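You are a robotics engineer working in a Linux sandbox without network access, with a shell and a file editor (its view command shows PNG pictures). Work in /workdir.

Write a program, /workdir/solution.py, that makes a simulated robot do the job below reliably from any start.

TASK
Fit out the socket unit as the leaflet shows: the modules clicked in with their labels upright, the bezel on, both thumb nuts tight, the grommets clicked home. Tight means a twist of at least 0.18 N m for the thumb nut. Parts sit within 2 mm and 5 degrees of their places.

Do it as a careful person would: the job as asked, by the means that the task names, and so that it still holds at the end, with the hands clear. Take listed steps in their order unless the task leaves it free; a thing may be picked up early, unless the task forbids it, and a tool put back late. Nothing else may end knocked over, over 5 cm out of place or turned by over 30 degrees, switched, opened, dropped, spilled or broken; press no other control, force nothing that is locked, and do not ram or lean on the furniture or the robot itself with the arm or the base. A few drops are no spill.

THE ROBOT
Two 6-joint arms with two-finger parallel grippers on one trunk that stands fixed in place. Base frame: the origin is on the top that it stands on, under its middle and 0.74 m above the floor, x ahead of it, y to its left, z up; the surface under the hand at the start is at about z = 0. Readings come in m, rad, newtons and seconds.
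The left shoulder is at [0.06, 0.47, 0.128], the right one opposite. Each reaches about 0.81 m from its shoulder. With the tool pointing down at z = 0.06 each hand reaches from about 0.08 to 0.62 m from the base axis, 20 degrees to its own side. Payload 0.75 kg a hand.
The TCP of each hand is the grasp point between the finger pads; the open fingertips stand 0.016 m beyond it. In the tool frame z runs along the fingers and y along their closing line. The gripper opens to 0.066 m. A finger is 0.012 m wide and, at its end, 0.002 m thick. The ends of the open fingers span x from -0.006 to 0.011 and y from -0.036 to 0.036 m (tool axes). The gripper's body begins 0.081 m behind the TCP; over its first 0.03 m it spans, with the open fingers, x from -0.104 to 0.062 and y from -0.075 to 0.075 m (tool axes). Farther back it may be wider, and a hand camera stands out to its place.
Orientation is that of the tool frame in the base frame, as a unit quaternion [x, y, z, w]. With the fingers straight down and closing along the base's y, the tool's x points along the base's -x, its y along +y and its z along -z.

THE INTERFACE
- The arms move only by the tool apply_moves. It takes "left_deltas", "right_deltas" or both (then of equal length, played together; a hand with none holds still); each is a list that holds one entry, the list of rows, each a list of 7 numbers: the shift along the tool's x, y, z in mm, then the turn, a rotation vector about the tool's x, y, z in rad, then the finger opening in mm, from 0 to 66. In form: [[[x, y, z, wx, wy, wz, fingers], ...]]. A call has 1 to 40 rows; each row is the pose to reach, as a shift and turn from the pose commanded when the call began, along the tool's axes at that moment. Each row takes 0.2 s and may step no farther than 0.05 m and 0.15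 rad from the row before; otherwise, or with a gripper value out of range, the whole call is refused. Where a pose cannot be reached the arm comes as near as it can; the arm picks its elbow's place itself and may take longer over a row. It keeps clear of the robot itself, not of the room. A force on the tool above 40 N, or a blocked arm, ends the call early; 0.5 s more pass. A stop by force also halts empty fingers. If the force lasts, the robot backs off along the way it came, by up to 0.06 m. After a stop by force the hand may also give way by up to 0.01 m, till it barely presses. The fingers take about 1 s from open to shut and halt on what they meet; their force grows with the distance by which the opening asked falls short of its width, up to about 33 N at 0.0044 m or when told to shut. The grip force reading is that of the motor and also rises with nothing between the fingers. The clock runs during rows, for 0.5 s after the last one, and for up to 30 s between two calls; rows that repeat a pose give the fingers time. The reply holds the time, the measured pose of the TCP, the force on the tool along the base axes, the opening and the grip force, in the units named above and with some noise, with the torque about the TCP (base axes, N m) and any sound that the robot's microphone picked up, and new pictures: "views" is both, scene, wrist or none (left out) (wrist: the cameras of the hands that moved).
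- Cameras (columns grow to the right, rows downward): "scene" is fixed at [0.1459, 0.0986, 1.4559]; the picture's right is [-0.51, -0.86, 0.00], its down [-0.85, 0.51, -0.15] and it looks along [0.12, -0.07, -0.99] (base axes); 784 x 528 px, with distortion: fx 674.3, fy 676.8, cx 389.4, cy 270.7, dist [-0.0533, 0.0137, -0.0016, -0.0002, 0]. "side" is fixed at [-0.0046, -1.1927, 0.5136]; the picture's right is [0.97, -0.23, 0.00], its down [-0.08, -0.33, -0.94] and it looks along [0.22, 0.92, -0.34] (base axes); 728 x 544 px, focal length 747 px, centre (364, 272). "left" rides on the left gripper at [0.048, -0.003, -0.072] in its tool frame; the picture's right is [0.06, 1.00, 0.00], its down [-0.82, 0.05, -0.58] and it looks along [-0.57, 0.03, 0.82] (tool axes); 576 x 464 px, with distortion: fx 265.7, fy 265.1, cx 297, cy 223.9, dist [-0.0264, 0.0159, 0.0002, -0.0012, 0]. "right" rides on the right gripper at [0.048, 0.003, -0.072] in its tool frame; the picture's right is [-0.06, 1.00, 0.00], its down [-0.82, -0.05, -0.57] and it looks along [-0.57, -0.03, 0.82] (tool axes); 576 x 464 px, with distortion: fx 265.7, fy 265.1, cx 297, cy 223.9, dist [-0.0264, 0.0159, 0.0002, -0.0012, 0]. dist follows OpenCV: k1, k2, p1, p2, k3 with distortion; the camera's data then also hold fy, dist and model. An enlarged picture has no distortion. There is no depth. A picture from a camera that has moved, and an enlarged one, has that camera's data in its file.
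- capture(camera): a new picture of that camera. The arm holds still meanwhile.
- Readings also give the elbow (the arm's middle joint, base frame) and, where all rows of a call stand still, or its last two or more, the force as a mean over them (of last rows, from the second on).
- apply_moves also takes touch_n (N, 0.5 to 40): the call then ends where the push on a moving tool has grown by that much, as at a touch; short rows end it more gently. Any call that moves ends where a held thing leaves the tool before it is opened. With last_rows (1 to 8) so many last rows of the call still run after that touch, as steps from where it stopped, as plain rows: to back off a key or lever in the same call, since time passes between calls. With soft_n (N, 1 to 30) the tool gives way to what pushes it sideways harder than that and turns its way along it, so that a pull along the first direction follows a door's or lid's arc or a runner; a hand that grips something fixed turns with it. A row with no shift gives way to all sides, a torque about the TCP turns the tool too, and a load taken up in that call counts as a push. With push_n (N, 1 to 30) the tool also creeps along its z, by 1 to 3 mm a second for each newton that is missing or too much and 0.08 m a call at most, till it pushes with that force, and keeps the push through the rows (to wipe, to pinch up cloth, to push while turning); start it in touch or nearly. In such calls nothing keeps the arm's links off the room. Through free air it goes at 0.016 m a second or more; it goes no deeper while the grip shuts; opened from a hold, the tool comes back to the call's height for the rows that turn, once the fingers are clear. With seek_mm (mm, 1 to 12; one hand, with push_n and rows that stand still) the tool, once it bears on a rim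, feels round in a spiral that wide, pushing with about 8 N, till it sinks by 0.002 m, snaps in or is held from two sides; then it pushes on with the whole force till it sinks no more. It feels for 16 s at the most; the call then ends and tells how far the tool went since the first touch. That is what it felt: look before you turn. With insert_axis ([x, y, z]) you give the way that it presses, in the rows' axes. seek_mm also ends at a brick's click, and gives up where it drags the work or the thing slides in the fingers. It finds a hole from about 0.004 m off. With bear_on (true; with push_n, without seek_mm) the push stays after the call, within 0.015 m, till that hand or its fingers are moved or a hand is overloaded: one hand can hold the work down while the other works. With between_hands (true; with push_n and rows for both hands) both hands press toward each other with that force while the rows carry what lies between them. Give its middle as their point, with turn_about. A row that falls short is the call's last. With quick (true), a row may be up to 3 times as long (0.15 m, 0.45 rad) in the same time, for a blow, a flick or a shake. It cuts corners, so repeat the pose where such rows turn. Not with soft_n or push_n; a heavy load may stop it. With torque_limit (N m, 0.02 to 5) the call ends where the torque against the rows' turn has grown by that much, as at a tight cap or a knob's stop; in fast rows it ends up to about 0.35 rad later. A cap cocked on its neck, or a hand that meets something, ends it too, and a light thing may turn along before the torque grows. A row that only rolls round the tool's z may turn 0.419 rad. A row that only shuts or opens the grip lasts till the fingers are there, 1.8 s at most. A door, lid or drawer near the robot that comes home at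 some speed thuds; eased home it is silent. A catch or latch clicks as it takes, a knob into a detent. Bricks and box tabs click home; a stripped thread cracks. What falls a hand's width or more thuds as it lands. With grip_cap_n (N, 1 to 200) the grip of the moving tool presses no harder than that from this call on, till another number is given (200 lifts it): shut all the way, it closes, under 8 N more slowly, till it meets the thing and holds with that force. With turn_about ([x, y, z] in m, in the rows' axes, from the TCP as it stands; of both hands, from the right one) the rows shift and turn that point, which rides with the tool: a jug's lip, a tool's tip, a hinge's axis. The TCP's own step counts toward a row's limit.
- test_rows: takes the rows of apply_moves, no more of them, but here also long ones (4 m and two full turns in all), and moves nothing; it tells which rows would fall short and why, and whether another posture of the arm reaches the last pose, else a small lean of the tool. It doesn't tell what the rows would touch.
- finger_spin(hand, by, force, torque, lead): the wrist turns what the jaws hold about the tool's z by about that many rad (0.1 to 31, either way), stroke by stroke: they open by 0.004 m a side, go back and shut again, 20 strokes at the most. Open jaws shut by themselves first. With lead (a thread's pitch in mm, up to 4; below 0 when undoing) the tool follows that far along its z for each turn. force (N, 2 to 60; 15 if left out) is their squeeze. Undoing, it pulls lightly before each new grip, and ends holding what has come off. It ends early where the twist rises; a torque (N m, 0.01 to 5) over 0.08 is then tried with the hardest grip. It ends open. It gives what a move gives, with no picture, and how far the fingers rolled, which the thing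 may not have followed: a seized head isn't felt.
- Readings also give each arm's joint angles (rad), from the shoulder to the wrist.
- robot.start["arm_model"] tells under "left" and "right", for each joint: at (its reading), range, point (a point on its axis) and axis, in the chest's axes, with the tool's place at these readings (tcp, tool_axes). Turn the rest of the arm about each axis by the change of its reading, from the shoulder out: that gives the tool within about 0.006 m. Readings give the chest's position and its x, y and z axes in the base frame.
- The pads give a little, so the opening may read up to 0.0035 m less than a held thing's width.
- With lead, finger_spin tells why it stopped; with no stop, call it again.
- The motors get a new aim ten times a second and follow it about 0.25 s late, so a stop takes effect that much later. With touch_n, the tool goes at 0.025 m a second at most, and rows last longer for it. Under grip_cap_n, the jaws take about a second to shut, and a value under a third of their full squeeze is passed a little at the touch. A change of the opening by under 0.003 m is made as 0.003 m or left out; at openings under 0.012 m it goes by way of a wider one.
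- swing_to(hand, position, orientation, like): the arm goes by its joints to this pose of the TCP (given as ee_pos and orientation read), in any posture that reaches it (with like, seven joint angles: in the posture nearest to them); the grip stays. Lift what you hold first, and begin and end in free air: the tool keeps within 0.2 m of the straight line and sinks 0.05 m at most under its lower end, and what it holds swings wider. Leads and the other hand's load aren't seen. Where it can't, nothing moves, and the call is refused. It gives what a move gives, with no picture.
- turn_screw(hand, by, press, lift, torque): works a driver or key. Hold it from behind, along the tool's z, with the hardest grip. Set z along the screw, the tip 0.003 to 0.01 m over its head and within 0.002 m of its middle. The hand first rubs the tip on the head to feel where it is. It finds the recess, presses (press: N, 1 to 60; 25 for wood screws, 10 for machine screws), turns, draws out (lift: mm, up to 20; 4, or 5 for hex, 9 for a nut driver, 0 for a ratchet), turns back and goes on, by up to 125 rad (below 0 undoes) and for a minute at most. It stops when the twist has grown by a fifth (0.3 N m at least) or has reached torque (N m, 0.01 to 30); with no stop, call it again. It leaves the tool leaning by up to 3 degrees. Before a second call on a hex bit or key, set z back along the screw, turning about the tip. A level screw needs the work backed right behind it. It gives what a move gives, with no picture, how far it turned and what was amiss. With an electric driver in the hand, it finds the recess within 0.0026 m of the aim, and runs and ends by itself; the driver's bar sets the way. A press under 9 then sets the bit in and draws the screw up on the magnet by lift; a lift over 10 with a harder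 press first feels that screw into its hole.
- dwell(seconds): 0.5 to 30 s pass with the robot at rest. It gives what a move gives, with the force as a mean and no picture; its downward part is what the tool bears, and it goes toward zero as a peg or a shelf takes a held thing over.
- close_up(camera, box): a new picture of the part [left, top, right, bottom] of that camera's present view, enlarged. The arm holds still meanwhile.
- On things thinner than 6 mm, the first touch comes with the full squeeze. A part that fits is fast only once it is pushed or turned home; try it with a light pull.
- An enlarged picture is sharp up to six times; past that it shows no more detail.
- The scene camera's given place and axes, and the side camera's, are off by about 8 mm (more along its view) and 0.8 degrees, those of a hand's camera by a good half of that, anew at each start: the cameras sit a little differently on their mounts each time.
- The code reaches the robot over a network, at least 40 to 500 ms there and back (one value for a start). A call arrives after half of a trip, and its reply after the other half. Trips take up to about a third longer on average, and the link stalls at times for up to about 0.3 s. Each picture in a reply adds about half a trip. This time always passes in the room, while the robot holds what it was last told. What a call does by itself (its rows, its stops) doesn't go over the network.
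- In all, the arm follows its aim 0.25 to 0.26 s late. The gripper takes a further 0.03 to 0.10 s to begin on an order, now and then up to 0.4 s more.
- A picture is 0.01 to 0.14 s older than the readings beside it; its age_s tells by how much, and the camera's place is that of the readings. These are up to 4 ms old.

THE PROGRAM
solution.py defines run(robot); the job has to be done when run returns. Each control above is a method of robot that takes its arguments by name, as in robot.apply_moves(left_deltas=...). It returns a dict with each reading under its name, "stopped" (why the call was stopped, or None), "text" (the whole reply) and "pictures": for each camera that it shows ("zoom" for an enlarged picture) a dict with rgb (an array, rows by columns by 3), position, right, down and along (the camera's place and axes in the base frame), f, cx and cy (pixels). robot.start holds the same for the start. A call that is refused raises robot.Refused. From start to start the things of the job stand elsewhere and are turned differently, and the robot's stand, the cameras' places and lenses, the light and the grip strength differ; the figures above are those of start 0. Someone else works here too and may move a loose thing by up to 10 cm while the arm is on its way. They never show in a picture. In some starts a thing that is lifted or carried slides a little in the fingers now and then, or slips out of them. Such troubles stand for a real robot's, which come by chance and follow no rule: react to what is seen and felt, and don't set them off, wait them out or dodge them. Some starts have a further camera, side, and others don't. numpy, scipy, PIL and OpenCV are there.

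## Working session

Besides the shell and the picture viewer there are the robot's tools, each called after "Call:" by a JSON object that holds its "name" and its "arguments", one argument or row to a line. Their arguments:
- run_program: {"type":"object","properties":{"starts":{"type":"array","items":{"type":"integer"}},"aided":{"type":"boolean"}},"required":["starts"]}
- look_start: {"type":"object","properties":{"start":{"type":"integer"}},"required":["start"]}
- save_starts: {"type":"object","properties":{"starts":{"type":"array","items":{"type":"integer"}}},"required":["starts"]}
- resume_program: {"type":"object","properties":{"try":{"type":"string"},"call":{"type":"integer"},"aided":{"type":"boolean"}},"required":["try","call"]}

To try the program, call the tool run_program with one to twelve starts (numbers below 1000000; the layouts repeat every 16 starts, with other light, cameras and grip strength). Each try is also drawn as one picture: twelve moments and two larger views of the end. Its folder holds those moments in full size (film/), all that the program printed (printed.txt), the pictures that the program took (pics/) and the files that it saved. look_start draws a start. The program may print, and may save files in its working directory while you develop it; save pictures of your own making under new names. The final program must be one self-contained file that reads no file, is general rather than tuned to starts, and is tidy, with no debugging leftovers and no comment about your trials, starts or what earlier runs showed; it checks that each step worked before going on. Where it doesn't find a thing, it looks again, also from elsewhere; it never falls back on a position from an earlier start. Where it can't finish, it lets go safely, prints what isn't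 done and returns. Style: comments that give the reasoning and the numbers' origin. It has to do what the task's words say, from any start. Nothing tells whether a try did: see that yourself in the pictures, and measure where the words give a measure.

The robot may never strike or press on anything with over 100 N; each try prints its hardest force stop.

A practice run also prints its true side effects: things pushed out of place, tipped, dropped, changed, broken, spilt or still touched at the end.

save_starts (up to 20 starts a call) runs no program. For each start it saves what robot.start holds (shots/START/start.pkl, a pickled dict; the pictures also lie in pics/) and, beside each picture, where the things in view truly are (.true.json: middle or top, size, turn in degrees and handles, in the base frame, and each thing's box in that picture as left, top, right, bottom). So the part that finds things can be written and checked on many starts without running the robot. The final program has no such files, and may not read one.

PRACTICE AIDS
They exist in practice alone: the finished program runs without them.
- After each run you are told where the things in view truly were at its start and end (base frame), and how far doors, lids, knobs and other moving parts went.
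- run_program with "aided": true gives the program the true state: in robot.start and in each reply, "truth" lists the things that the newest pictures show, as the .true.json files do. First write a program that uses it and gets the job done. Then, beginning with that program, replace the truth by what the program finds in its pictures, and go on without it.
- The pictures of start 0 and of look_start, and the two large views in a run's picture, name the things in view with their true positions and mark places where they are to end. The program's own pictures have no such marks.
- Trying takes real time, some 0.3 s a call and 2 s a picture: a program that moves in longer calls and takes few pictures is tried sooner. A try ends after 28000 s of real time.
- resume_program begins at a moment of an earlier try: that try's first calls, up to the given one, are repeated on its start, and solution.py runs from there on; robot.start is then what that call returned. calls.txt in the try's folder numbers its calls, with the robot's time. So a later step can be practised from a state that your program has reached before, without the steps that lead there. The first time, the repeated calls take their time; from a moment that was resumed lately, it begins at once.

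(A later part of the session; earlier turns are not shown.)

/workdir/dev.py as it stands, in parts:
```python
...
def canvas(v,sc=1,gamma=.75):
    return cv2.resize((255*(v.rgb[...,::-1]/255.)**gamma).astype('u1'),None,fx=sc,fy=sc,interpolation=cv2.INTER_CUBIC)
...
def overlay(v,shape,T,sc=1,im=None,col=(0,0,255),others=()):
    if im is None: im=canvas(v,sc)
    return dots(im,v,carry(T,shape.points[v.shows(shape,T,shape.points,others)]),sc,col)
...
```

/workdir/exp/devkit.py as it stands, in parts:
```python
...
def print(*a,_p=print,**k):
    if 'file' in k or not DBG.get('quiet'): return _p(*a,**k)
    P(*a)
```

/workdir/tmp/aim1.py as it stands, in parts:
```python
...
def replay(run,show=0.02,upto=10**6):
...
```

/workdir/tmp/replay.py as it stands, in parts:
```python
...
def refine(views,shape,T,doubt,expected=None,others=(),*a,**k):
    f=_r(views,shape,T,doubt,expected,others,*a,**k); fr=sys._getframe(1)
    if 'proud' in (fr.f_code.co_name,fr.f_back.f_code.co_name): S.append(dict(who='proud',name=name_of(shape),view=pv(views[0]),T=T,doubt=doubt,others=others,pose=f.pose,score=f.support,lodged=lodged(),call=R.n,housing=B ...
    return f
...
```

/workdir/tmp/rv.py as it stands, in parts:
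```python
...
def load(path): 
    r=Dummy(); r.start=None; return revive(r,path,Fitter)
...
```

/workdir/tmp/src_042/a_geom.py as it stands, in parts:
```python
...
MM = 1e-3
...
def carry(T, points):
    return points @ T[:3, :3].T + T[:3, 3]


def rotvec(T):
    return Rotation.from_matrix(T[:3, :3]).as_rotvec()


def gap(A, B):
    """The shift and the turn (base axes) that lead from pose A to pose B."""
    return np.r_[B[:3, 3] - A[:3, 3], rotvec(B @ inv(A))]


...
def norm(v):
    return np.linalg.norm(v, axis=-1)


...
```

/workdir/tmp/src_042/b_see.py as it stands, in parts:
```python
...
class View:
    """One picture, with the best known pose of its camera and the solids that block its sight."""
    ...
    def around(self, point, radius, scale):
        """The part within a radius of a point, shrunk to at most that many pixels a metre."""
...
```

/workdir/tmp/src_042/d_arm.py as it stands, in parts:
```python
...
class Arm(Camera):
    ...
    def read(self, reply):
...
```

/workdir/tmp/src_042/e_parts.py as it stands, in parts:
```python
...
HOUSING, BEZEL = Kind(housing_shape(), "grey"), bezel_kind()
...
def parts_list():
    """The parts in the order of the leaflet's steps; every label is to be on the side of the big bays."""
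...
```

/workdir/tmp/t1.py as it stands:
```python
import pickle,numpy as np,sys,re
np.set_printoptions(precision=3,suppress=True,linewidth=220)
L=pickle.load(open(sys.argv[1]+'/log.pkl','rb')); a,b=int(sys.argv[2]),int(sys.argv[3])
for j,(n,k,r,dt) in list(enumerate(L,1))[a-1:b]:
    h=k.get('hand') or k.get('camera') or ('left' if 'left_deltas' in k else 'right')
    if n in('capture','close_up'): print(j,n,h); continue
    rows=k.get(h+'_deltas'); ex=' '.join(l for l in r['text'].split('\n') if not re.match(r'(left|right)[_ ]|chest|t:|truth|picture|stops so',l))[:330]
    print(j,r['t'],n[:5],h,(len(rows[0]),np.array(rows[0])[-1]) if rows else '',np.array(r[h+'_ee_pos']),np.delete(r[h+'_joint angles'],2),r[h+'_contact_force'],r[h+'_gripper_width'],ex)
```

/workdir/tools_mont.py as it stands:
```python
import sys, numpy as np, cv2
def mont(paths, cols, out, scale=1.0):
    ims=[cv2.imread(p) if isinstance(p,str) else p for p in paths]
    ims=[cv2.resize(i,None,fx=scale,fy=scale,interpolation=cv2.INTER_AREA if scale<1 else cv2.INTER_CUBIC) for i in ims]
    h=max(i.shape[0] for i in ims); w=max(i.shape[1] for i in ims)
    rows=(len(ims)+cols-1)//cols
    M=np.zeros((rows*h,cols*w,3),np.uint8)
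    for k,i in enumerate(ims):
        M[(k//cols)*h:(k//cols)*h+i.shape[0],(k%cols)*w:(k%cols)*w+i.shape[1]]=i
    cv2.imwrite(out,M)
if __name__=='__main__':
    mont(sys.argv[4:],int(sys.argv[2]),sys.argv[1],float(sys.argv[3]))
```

View /workdir/tmp/m.png

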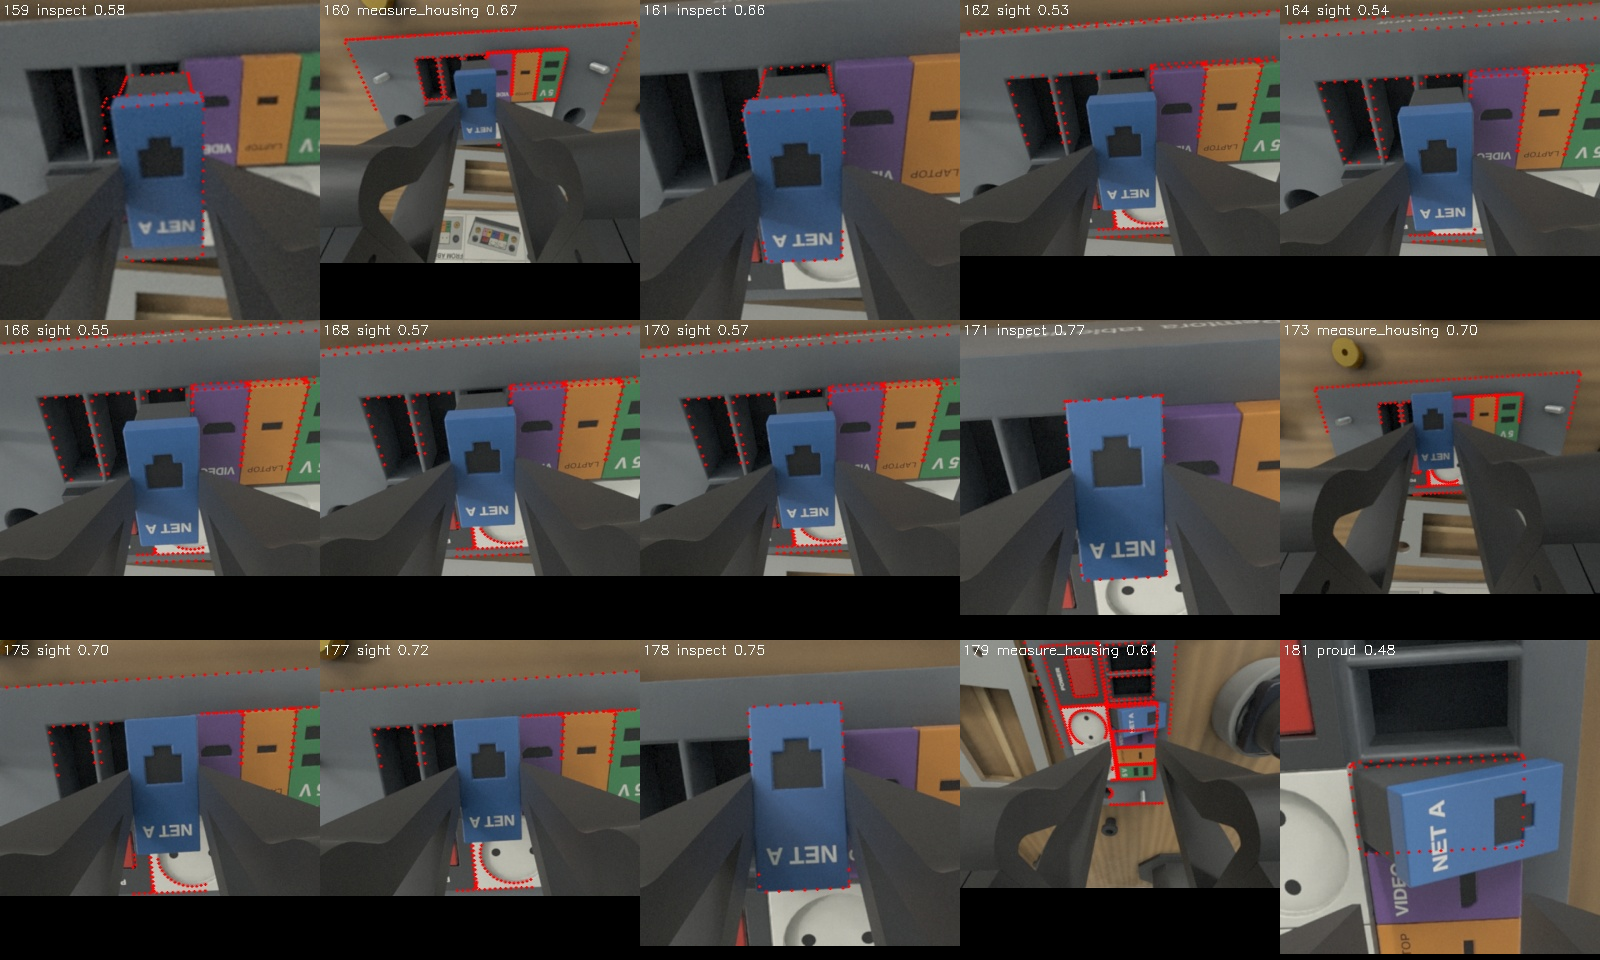

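View /workdir/tmp/m2.png

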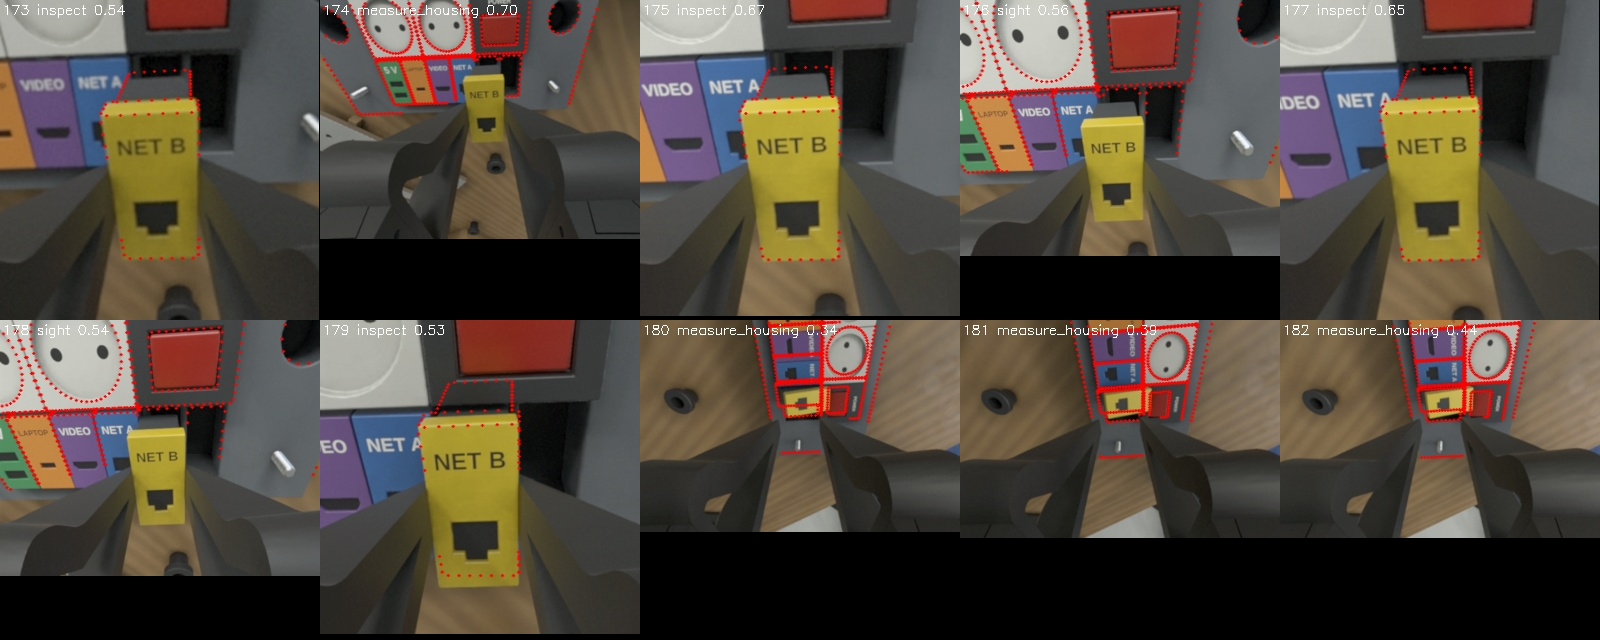

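```bash
cd /workdir; cat tmp/replay.py; cat exp/full.py; cat exp/res.py; cat build.py; cat dev.py
```

```text
# replay a recorded run through the sources it ran with; dump perception samples
import sys,glob,json,os,pickle,cv2,numpy as np
RUN,srcdir=sys.argv[1],sys.argv[2]
exec(''.join(open(f).read() for f in sorted(glob.glob(srcdir+'/[a-y]_*.py'))))
def P(*a): pass
sound=P
log=pickle.load(open(RUN+'/log.pkl','rb')); start=pickle.load(open(RUN+'/state_s.pkl','rb'))['start']
files=[f for f in sorted(glob.glob(RUN+'/pics/*.json'),key=lambda f:int(os.path.basename(f).split('_')[0])) if '/000_' not in f and 'true' not in f]
class Done(BaseException): pass
class Fake:
    class Refused(Exception): pass
    def __init__(s): s.start=start; s.n=0; s.k=0
    def __getattr__(s,name):
        def call(**k):
            if s.n>=len(log) or log[s.n][0]!=name: print('diverged at',s.n,len(log),name); raise Done
            r=dict(log[s.n][2]); s.n+=1
            if name in('capture','close_up'):
                f=files[s.k]; s.k+=1; d=json.load(open(f)); d['rgb']=cv2.imread(f[:-5]+'.png')[...,::-1].copy(); d['file']=f[:-5]+'.png'
                r['pictures']={'zoom' if name=='close_up' else k['camera']:d}
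            return r
        return call
_vi=View.__init__
def vi(s,picture,camera_pose=None,blockers=(),gains=1.0): _vi(s,picture,camera_pose,blockers,gains); s.file=picture.get('file'); s.gains=gains
View.__init__=vi
S=[]
def pv(v): return {k:x for k,x in v.__dict__.items() if k!='rgb'}
def name_of(shape):
    return next(t.name for t in [B.housing]+B.parts+B.scenery+[Thing('x',Kind(shape,''))] if t.shape is shape)
def lodged(): return [(i,p.seat,p.lift) for i,p in enumerate(B.parts) if p.lift is not None]
_t,_f,_r=track,fit_near,refine
def track(view,shape,T,doubt,others=(),starts=()):
    f=_t(view,shape,T,doubt,others,starts); S.append(dict(who=sys._getframe(1).f_code.co_name,name=name_of(shape),view=pv(view),T=T,doubt=doubt,others=others,starts=list(starts),pose=f.pose,score=f.support,lodged=lodged(),call=R.n)); return f
def fit_near(view,thing,poses,radius,others):
    r=_f(view,thing,poses,radius,others); S.append(dict(who=sys._getframe(1).f_code.co_name,name=thing.name,view=pv(view),T=thing.pose,poses=poses,radius=radius,others=others,pose=r[1],score=r[0],lodged=lodged(),call=R.n)); return r
def refine(views,shape,T,doubt,expected=None,others=(),*a,**k):
    f=_r(views,shape,T,doubt,expected,others,*a,**k); fr=sys._getframe(1)
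    if 'proud' in (fr.f_code.co_name,fr.f_back.f_code.co_name): S.append(dict(who='proud',name=name_of(shape),view=pv(views[0]),T=T,doubt=doubt,others=others,pose=f.pose,score=f.support,lodged=lodged(),call=R.n,housing=B.housing.pose))
    return f
R=Fake(); _F=Fitter
def Fitter(r):
    global B; B=_F(r); return B
try: run_=globals()['run']; run_(R)
except Done: pass
print(sys.argv[1],R.n,len(log),len(S)); pickle.dump(S,open('tmp/S_%s.pkl'%os.path.basename(sys.argv[1]),'wb'))
_run=run
_fit=Fitter.fit
_survey=Fitter.survey
def stamp(b): return 'call %d t=%.0f wall=%.0f cpu=%.0f'%(len(b.robot.log)+b.robot.before,max(a.reply['t'] for a in b.arms),time.time()-b.robot.t0,time.process_time())
def survey(b):
    _survey(b); P('== survey',stamp(b),[[round(float(m),1) for m in v] for v in b.misses.values()],[t.name for t in b.loose() if t.pose is None],len(b.scenery)); keep(b,'state_s.pkl')
def fit(b,part):
    _fit(b,part); P('==',part.name,part.fitted,stamp(b)); keep(b,'state%d.pkl'%b.parts.index(part))
Fitter.survey,Fitter.fit=survey,fit
def print(*a,_p=print,**k):
    if 'file' not in k and not str(a[0]).startswith(' '): DBG['quiet']=False; _p(*a,flush=True); DBG['quiet']=True
    return _p(*a,**k)
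def run(robot):
    watchdog(5400); robot=Spy(robot); DBG['quiet']=DBG['loud']=True
    try: _run(robot)
    finally: pickle.dump(robot.log,open('log.pkl','wb'))
def _lost(k):
    def f(b):
        a=min(b.arms,key=lambda a:a.pose[2,3]); b.parts[k].lose(carry(a.pose,TIPS))
    return f
CASES=[('036_start71',957,'state10.pkl',_lost(11),[11]),('036_start69',812,'state9.pkl',None,[10]),('036_start69',849,'state9.pkl',_lost(10),[10]),
       ('036_start76',773,'state7.pkl',None,[8]),('036_start78',838,'state10.pkl',None,[11])]
def run(robot):
    watchdog(1500); robot=Spy(robot); DBG['quiet']=DBG['loud']=True
    now=robot.dwell(seconds=.5)['t']
    def far(c):
        return abs(float(open('/workdir/runs/%s/calls.txt'%c[0]).read().split('\n')[c[1]-1].split()[1])-now)
    c=min(CASES,key=far); print('case',c[:3],far(c))
    b=revive(robot,'/workdir/runs/%s/%s'%(c[0],c[2]),Fitter); robot.before=c[1]
    for t in [b.housing]+b.parts: t.__dict__.setdefault('last',np.array([.3,0,0]))
    if c[3]:
        for a in b.arms: a.lose_aim(); a.asked=min(max(a.opening,.014),WIDE)
        c[3](b); b.recover()
    try:
        for k in c[4]:
            b.fit(b.parts[k])
        b.leave()
    finally: pickle.dump(robot.log,open('log.pkl','wb'))
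import glob,sys
src=''.join(open(f).read() for f in sorted(glob.glob('/workdir/src/[a-y]_*.py')))
for f in sys.argv[1:]: src+=open(f).read()
compile(src,'solution.py','exec'); open('/workdir/solution.py','w').write(src); print(len(src.split('\n')),'lines')
import sys,pickle,glob,json,time,os
import numpy as np, cv2
np.set_printoptions(precision=2,suppress=True,linewidth=200)
_src=''.join(open(f).read() for f in sorted(glob.glob('/workdir/src/[a-y]_*.py')))
open('/workdir/tmp/_lib.py','w').write(_src)
exec(compile(_src,'/workdir/tmp/_lib.py','exec'))
from tools_mont import mont
def canvas(v,sc=1,gamma=.75):
    return cv2.resize((255*(v.rgb[...,::-1]/255.)**gamma).astype('u1'),None,fx=sc,fy=sc,interpolation=cv2.INTER_CUBIC)
def dots(im,v,pts,sc=1,col=(0,0,255),r=7):
    for u in v.project(pts):
        if np.abs(u).max()<3000: cv2.circle(im,tuple(np.round(((u+.5)*sc-.5)*8).astype(int).tolist()),r,col,-1,cv2.LINE_AA,3)
    return im
def overlay(v,shape,T,sc=1,im=None,col=(0,0,255),others=()):
    if im is None: im=canvas(v,sc)
    return dots(im,v,carry(T,shape.points[v.shows(shape,T,shape.points,others)]),sc,col)
def plot(series,size=(260,260),title=''):
    im=np.full((size[1],size[0],3),255,'u1'); P=np.vstack([np.c_[x,y] for x,y in series]); lo,hi=P.min(0),P.max(0)+1e-9
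    f=lambda p:tuple(int(v) for v in (15+(p[0]-lo[0])/(hi[0]-lo[0])*(size[0]-30),size[1]-15-(p[1]-lo[1])/(hi[1]-lo[1])*(size[1]-45)))
    cv2.line(im,f((0,lo[1])),f((0,hi[1])),(200,200,200)); cv2.line(im,f((lo[0],0)),f((hi[0],0)),(200,200,200)); cv2.rectangle(im,(0,0),(size[0]-1,size[1]-1),(0,0,0))
    for (x,y),c in zip(series,[(255,0,0),(0,140,0),(0,0,255),(0,0,0),(200,0,200),(0,160,200)]*5):
        for p in zip(x,y): cv2.circle(im,f(p),2,c,-1)
    cv2.putText(im,'%s x %.3g..%.3g y %.3g..%.3g'%(title,lo[0],hi[0],lo[1],hi[1]),(3,14),0,.38,(0,0,0)); return im
```

```bash
cd /workdir; cat src/a_geom.py
```

```text
import collections
import contextlib
import copy
import functools
import itertools
import math
import operator
import re

import cv2
import numpy as np
from scipy.spatial import ConvexHull
from scipy.spatial.transform import Rotation

MM = 1e-3
DEG = np.pi / 180
X, Y, Z = np.eye(3)
RANDOM = np.random.default_rng(0)


# ---------------------------------------------------------------- poses (4 x 4, metres)

def turn(vector):
    """The pose that only turns, by a rotation vector."""
    T = np.eye(4)
    T[:3, :3] = Rotation.from_rotvec(vector).as_matrix()
    return T


def shift(x, y=None, z=None):
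    """The pose that only shifts, by a vector or by three numbers."""
    T = np.eye(4)
    T[:3, 3] = x if y is None else (x, y, z)
    return T


def inv(T):
    out = np.eye(4)
    out[:3, :3] = T[:3, :3].T
    out[:3, 3] = -T[:3, :3].T @ T[:3, 3]
    return out


def carry(T, points):
    return points @ T[:3, :3].T + T[:3, 3]


def rotvec(T):
    return Rotation.from_matrix(T[:3, :3]).as_rotvec()


def gap(A, B):
    """The shift and the turn (base axes) that lead from pose A to pose B."""
    return np.r_[B[:3, 3] - A[:3, 3], rotvec(B @ inv(A))]


def nudge(T, step):
    """T shifted by step[:3] and turned about its own origin by step[3:] (base axes)."""
    out = turn(step[3:]) @ T
    out[:3, 3] = T[:3, 3] + step[:3]
    return out


def norm(v):
    return np.linalg.norm(v, axis=-1)


def raised(T, height):
    return shift(0, 0, height) @ T


def heading(T):
    return np.arctan2(T[1, 0], T[0, 0])


def level(T, z):
    """T stood level at height z, with its heading kept."""
    return shift(T[0, 3], T[1, 3], z) @ turn(Z * heading(T))


DOWN = turn(Y * np.pi)      # fingers straight down, closing along y


# ---------------------------------------------------------------- shapes

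def slab(size_x, size_y, z0, z1, x=0.0, y=0.0):
    """Corners of a box, from millimetres: the lower ring, then the upper one."""
    ring = np.array([(-1, -1), (1, -1), (1, 1), (-1, 1)]) * (size_x / 2, size_y / 2) + (x, y)
    return np.array([(*p, z) for z in (z0, z1) for p in ring]) * MM


def drum(diameter, z0, z1, x=0.0, y=0.0, sides=24):
    """Corners of an upright cylinder, likewise."""
    a = np.arange(sides) * 2 * np.pi / sides
    ring = np.c_[np.cos(a), np.sin(a)] * diameter / 2 / np.cos(np.pi / sides) + (x, y)
    return np.array([(*p, z) for z in (z0, z1) for p in ring]) * MM


def rim(prism):
    """The edges round the top of a slab or drum."""
    top = prism[len(prism) // 2:]
    return list(zip(top, np.roll(top, -1, axis=0)))


def edges_of(prism):
    """All its edges; a drum has no upright ones."""
    n = len(prism) // 2
    return rim(prism) + rim(prism[::-1]) + (list(zip(prism[:n], prism[n:])) if n == 4 else [])


def planes_of(corners):
    """A convex solid as its faces' planes: normal and offset, positive outside."""
    return np.unique(np.round(ConvexHull(corners).equations, 6), axis=0)


def placed(T, solids):
    back = inv(T)
    return [planes @ back for planes in solids]


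def distance(points, planes):
    """How far points lie outside a convex solid (too little, off its corners)."""
    return (points @ planes[:, :3].T + planes[:, 3]).max(axis=-1)


def spread(segments, step):
    """Points along segments, about one step apart, each with its stretch of the segment."""
    points, stretches = [], []
    for a, b in segments:
        n = max(1, round(norm(b - a) / step))
        points += [a + (b - a) * (i + 0.5) / n for i in range(n)]
        stretches += [(b - a) / n] * n
    return np.array(points), np.array(stretches)


def skin(corners, step):
    """Points on the faces of a convex solid, about one step apart and clear of its edges."""
    hull, points = ConvexHull(corners), []
    for plane in planes_of(corners):
        face = hull.points[np.abs(hull.points @ plane[:3] + plane[3]) < 1e-5]
        middle = face.mean(axis=0)
        sides = face[1:] - face[0]
        u = sides[norm(sides).argmin()] / norm(sides).min()
        axes = np.array([u, np.cross(plane[:3], u)])
        sizes = np.ptp((face - middle) @ axes.T, axis=0)
        counts = np.maximum(np.round(sizes / step), 1).astype(int)
        grid = itertools.product(*((np.arange(n) + 0.5) / n - 0.5 for n in counts))
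        points += [middle + (np.array(cell) * sizes) @ axes for cell in grid]
    points = np.array(points)
    return points[distance(points, planes_of(corners)) < 1e-5]


def outline(corners, step):
    """Points all over a slab or drum: its corners, its edges and its faces."""
    return np.vstack([corners, spread(edges_of(corners), step)[0], skin(corners, 1.5 * step)])


class Shape:
    """A thing as the cameras and the hands meet it: convex solids, edges, coloured faces."""

    def __init__(self, prisms, edges, paint=(), step=3 * MM):
        self.prisms, self.corners = list(prisms), np.vstack(prisms)
        self.solids = [planes_of(p) for p in prisms]
        self.points, self.stretches = spread(edges, step)
        self.paint = list(paint)            # pairs of a colour's name and points that have it
        self.middle = (self.corners.min(axis=0) + self.corners.max(axis=0)) / 2

    def joined(self, part, T, painted):
        """This shape with another one fixed to it at T; of that, only the edges that stay bare count."""
        both = copy.copy(self)
        both.prisms = self.prisms + [carry(T, p) for p in part.prisms]
        both.solids = self.solids + placed(T, part.solids)
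        points = np.vstack([self.points, carry(T, part.points)])
        stretches = np.vstack([self.stretches, part.stretches @ T[:3, :3].T])
        bare = np.min([distance(points, planes) for planes in both.solids], axis=0) > -0.5 * MM
        both.points, both.stretches = points[bare], stretches[bare]
        both.paint = self.paint + [(name, carry(T, spots)) for name, spots in part.paint if painted]
        return both
```

```bash
cd /workdir; (timeout 550 python tmp/replay.py runs/042_start79 tmp/src_042 > tmp/r79.txt 2>&1 &) ; timeout 550 python tmp/replay.py runs/042_start80 tmp/src_042 2>&1 | tail -3; sleep 20; tail -3 tmp/r79.txt; ls -la tmp/S_*
```

```text
Trying anew: the housing isn't where it was.
Not done: yellow network module, audio module, bezel, first thumb nut, second thumb nut, first grommet, second grommet.
runs/042_start80 782 782 493
  File "<string>", line 1765, in measure
  File "<string>", line 1312, in fit_lying
TypeError: fit_near() takes 5 positional arguments but 6 were given
-rw-r--r-- 1 agent agent 5201814 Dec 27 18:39 tmp/S_035_start62.pkl
-rw-r--r-- 1 agent agent 6983194 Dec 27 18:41 tmp/S_035_start63.pkl
-rw-r--r-- 1 agent agent 4824381 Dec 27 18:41 tmp/S_035_start64.pkl
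-rw-r--r-- 1 agent agent 5064689 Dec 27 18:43 tmp/S_035_start65.pkl
-rw-r--r-- 1 agent agent 4665728 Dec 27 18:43 tmp/S_035_start66.pkl
-rw-r--r-- 1 agent agent 4799795 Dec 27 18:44 tmp/S_035_start67.pkl
-rw-r--r-- 1 agent agent 5663756 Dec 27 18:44 tmp/S_035_start68.pkl
-rw-r--r-- 1 agent agent 4631192 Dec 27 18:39 tmp/S_035_start74.pkl
-rw-r--r-- 1 agent agent 4118093 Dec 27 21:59 tmp/S_042_start80.pkl
```

```bash
cd /workdir; sed -i 's/def fit_near(view,thing,poses,radius,others):/def fit_near(view,thing,poses,radius,others,*a):/; s/r=_f(view,thing,poses,radius,others);/r=_f(view,thing,poses,radius,others,*a);/' tmp/replay.py; cat > tmp/replay_all.sh <<'E'
cd /workdir
for s in 79 81 82 83 84 85 86 87 88 89 91; do timeout 900 python tmp/replay.py runs/042_start$s tmp/src_042 2>&1 | tail -1; done > tmp/replay_all.txt
E
nohup bash tmp/replay_all.sh > /dev/null 2>&1 &
cat > tmp/i1.py <<'E'
exec(open('dev.py').read())
def mkview(d):
    v=View.__new__(View); v.__dict__.update(d); v.rgb=np.clip(cv2.imread(d['file'])[...,::-1]*np.float32(d['gains']),0,255).astype('u1'); return v
PARTS={p.name:p for p in parts_list()}
def tile(v,shape,Ts,size=520,others=()):
    w=v.around(carry(Ts[0],shape.middle),norm(shape.corners-shape.middle).max()*.85,1e9); sc=size/max(w.rgb.shape)
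    im=canvas(w,sc,.6)
    for T,c in zip(Ts,[(0,255,0),(0,0,255),(255,200,0)]): overlay(w,shape,T,sc,im,c,others)
    return im
if __name__=='__main__':
    S=pickle.load(open('tmp/S_%s.pkl'%sys.argv[1],'rb'))
    I=[s for s in S if s['who']=='inspect' and sys.argv[2] in s['name']]
    ims=[]
    for s in I[int(sys.argv[3]):int(sys.argv[4])]:
        v=mkview(s['view']); sh=PARTS[s['name']].shape
        close=refine([v],sh,s['T'],s['doubt'],None,(),np.array([.5,.3,.2,.2])*MM)
        print(s['call'],'close %.2f %d'%(close.support,close.count),gap(s['T'],close.pose)*np.r_[[1000]*3,[57.3]*3],'final %.2f'%s['score'],gap(s['T'],s['pose'])*np.r_[[1000]*3,[57.3]*3])
        ims.append(tile(v,sh,[s['T'],s['pose']]))
    mont(ims,3,'tmp/m.png')
E
timeout 100 python tmp/i1.py 042_start80 yellow 2 8
```

```text
638 close 0.82 64 [ 0.73  0.27  1.35  0.23  0.18 -0.61] final 0.82 [ 0.73  0.27  1.35  0.23  0.18 -0.61]
641 close 0.50 63 [-0.41 -0.21  2.15 -0.33  1.16  0.13] final 0.54 [-0.54 -0.2   1.78 -0.85  4.56  0.61]
644 close 0.67 71 [ 0.21 -0.15  0.06  0.1   0.06 -0.55] final 0.67 [ 0.21 -0.15  0.06  0.1   0.06 -0.55]
649 close 0.65 68 [-0.11  0.01  0.19 -0.28 -0.56 -0.12] final 0.65 [-0.11  0.01  0.19 -0.28 -0.56 -0.12]
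655 close 0.53 77 [ 0.02  0.05 -2.51  0.45  1.13  0.57] final 0.53 [ 0.02  0.05 -2.51  0.45  1.13  0.57]
```

View /workdir/tmp/m.png

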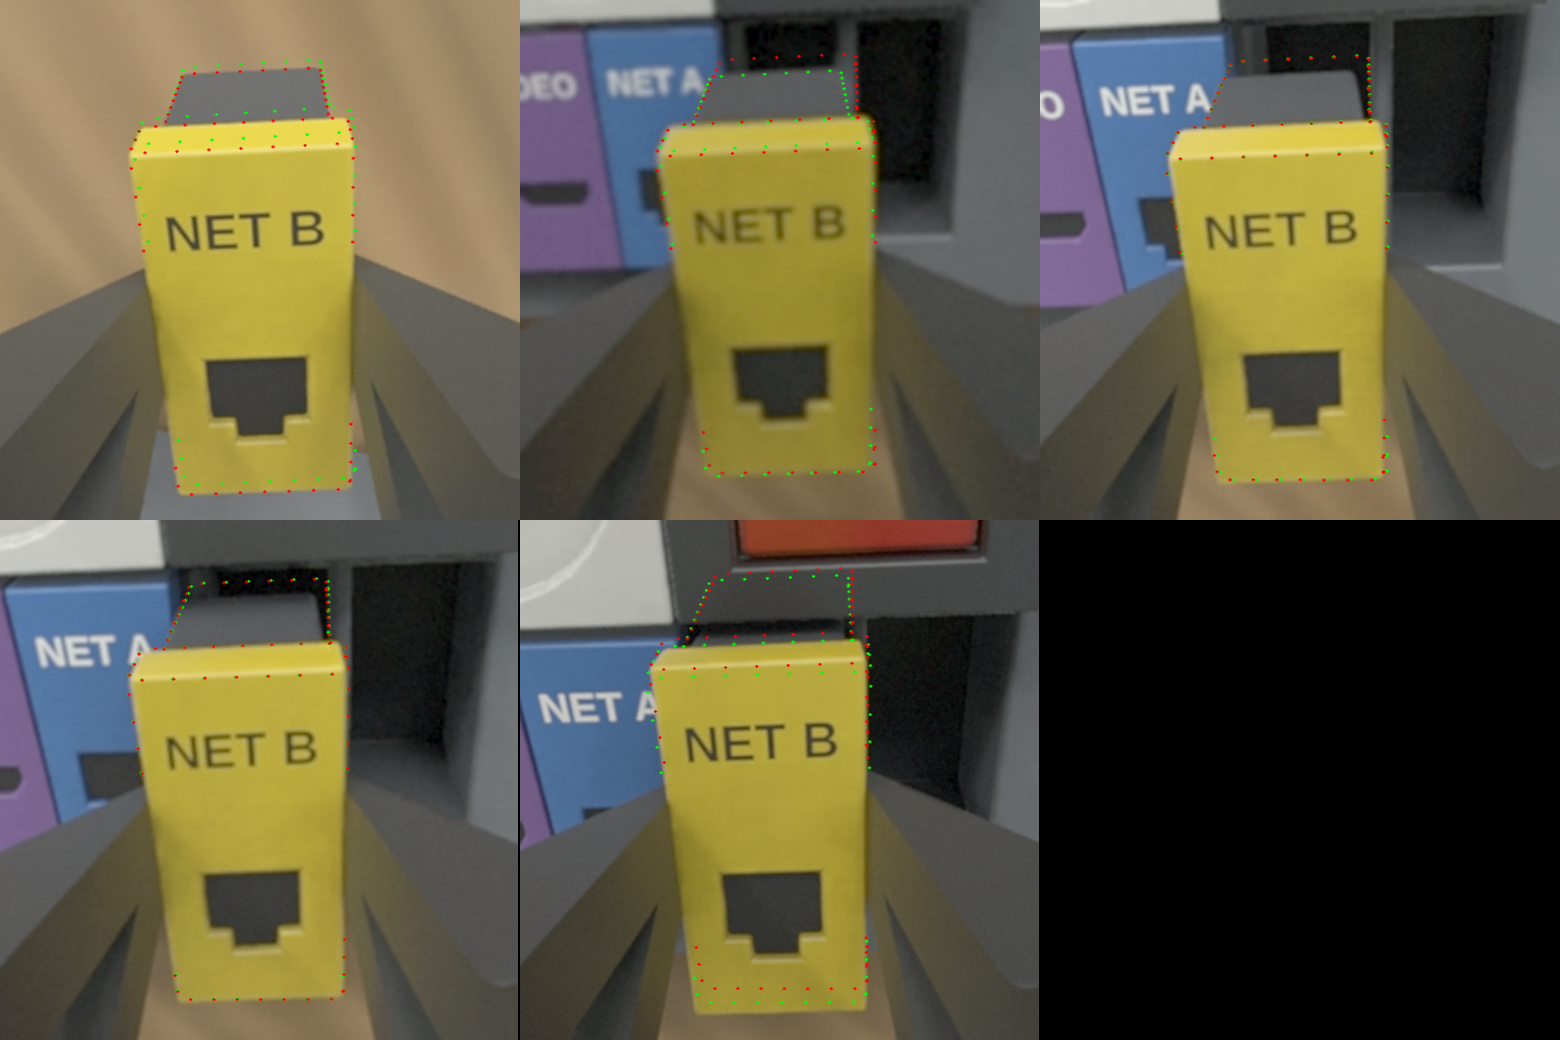

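```bash
cd /workdir; cat > tmp/i2.py <<'E'
exec(open('tmp/i1.py').read().split("if __name__")[0])
S=pickle.load(open('tmp/S_042_start80.pkl','rb'))
M=[s for s in S if s['who']=='measure_housing']
ims=[]
for s in M[-17:-14]+M[-1:]:
    v=mkview(s['view']); im=canvas(v,1.4,.6); overlay(v,HOUSING.shape,s['T'],1.4,im,(0,255,0)); overlay(v,HOUSING.shape,s['pose'],1.4,im,(0,0,255)); ims.append(im)
    print(s['call'],s['score'],s['T'][:3,3]*1000,rotvec(s['T'])*57.3,s['pose'][:3,3]*1000,rotvec(s['pose'])*57.3)
mont(ims,2,'tmp/m.png')
E
timeout 100 python tmp/i2.py; python tmp/t1.py runs/042_start80 648 666 | cut -c1-330
```

```text
641 0.7001761062195903 [202.13 -47.73  45.09] [ -0.64   0.12 139.75] [202.04 -48.06  44.51] [  0.14   0.   139.61]
660 0.34061505387432744 [200.41 -50.17  44.5 ] [ -0.17  -0.32 139.7 ] [205.91 -50.95  44.68] [ -0.15   0.77 139.03]
668 0.39074886478780574 [202.01 -47.92  44.11] [  0.08  -0.39 139.52] [201.86 -47.14  44.87] [ -0.91   0.1  140.42]
780 0.4198418467123674 [202.01 -47.92  44.08] [  0.09  -0.39 139.53] [208.53 -53.03  44.65] [ -0.02   0.74 138.96]
648 1153.8 dwell right  [0.191 0.004 0.091] [ 1.349  0.466  1.379 -0.127  1.229  0.52 ] [-1.2, -3.8, -4.6] 0.0212 
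649 close_up right
650 1155.7 apply right (3, array([ 8.072,  0.442, 23.319, -0.003,  0.025, -0.01 ,  0.   ])) [0.19  0.004 0.088] [ 1.349  0.454  1.407 -0.12   1.187  0.518] [-0.2, 2.7, 16.4] 0.0212 
651 1172.5 apply right (2, array([0., 0., 0., 0., 0., 0., 0.])) [ 0.188 -0.001  0.083] [ 1.342  0.438  1.45  -0.098  1.159  0.497] [-1.5, 13.2, 9.8] 0.0214 the right tool went since the first touch: [-0.0027, -0.0055, -0.0049]
652 1173.4 swing right  [ 0.188 -0.001  0.083] [ 1.342  0.438  1.449 -0.098  1.159  0.497] [-1.0, 0.2, -0.7] 0.0214 
653 1174.6 apply right (3, array([-1.638,  2.274, 15.294,  0.032,  0.013,  0.001,  0.   ])) [ 0.188 -0.     0.083] [ 1.347  0.45   1.428 -0.108  1.183  0.51 ] [-7.5, -22.0, 14.1] 0.0214 
654 1175.7 dwell right  [ 0.188 -0.     0.083] [ 1.347  0.45   1.428 -0.108  1.185  0.51 ] [-7.3, -21.9, 14.7] 0.0214 
655 close_up right
656 1177.0 apply right (1, array([ 0. ,  0. ,  0. ,  0. ,  0. ,  0. , 30.3])) [0.191 0.003 0.073] [ 1.346  0.473  1.424 -0.119  1.166  0.515] [-0.9, -3.3, 1.0] 0.0304 
657 1178.2 apply right (3, array([ -9.039,  -4.12 , -50.142,  -0.018,  -0.024,   0.008,  30.3  ])) [0.194 0.003 0.112] [ 1.339  0.438  1.351 -0.115  1.267  0.504] [-1.0, -0.1, -5.4] 0.0304 
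658 1182.6 apply right (19, array([  1.525,  -0.969, -28.727,  -0.079,   0.019,  -1.552,  28.   ])) [ 0.189 -0.     0.142] [ 1.319  0.429  1.258 -0.045  1.405 -1.091] [0.3, 0.6, -4.1] 0.0273 
659 1183.7 dwell right  [ 0.189 -0.     0.142] [ 1.319  0.428  1.258 -0.045  1.403 -1.096] [0.2, 5.2, -1.5] 0.0273 
660 capture right
661 1189.3 apply right (22, array([ 261.867,   95.516, -135.817,   -0.   ,    0.075,    1.231,   28.   ])) [ 0.318 -0.25   0.277] [ 0.731 -0.089  1.511 -0.044  1.67  -0.463] [6.3, 6.1, 3.1] 0.0273 
662 1194.1 apply right (21, array([221.79 ,  11.022, -55.704,   0.028,   0.048,   1.227,  28.   ])) [ 0.22  -0.455  0.328] [ 0.147 -0.614  1.773 -0.045  1.936  0.164] [4.1, 2.1, 3.6] 0.0273 
663 capture scene
664 close_up scene
665 1208.5 apply right (22, array([-90.723, 214.34 ,  47.416,  -0.028,  -0.049,  -1.239,  28.   ])) [ 0.32  -0.25   0.275] [ 0.726 -0.082  1.511 -0.044  1.669 -0.469] [-4.3, -3.8, -2.6] 0.0273 
666 1213.5 apply right (22, array([-182.565,  223.038,  128.624,   -0.013,   -0.053,   -1.225,   28.   ])) [0.189 0.    0.138] [ 1.319  0.435  1.262 -0.042  1.398 -1.096] [-2.0, -10.9, -2.1] 0.0273 
```

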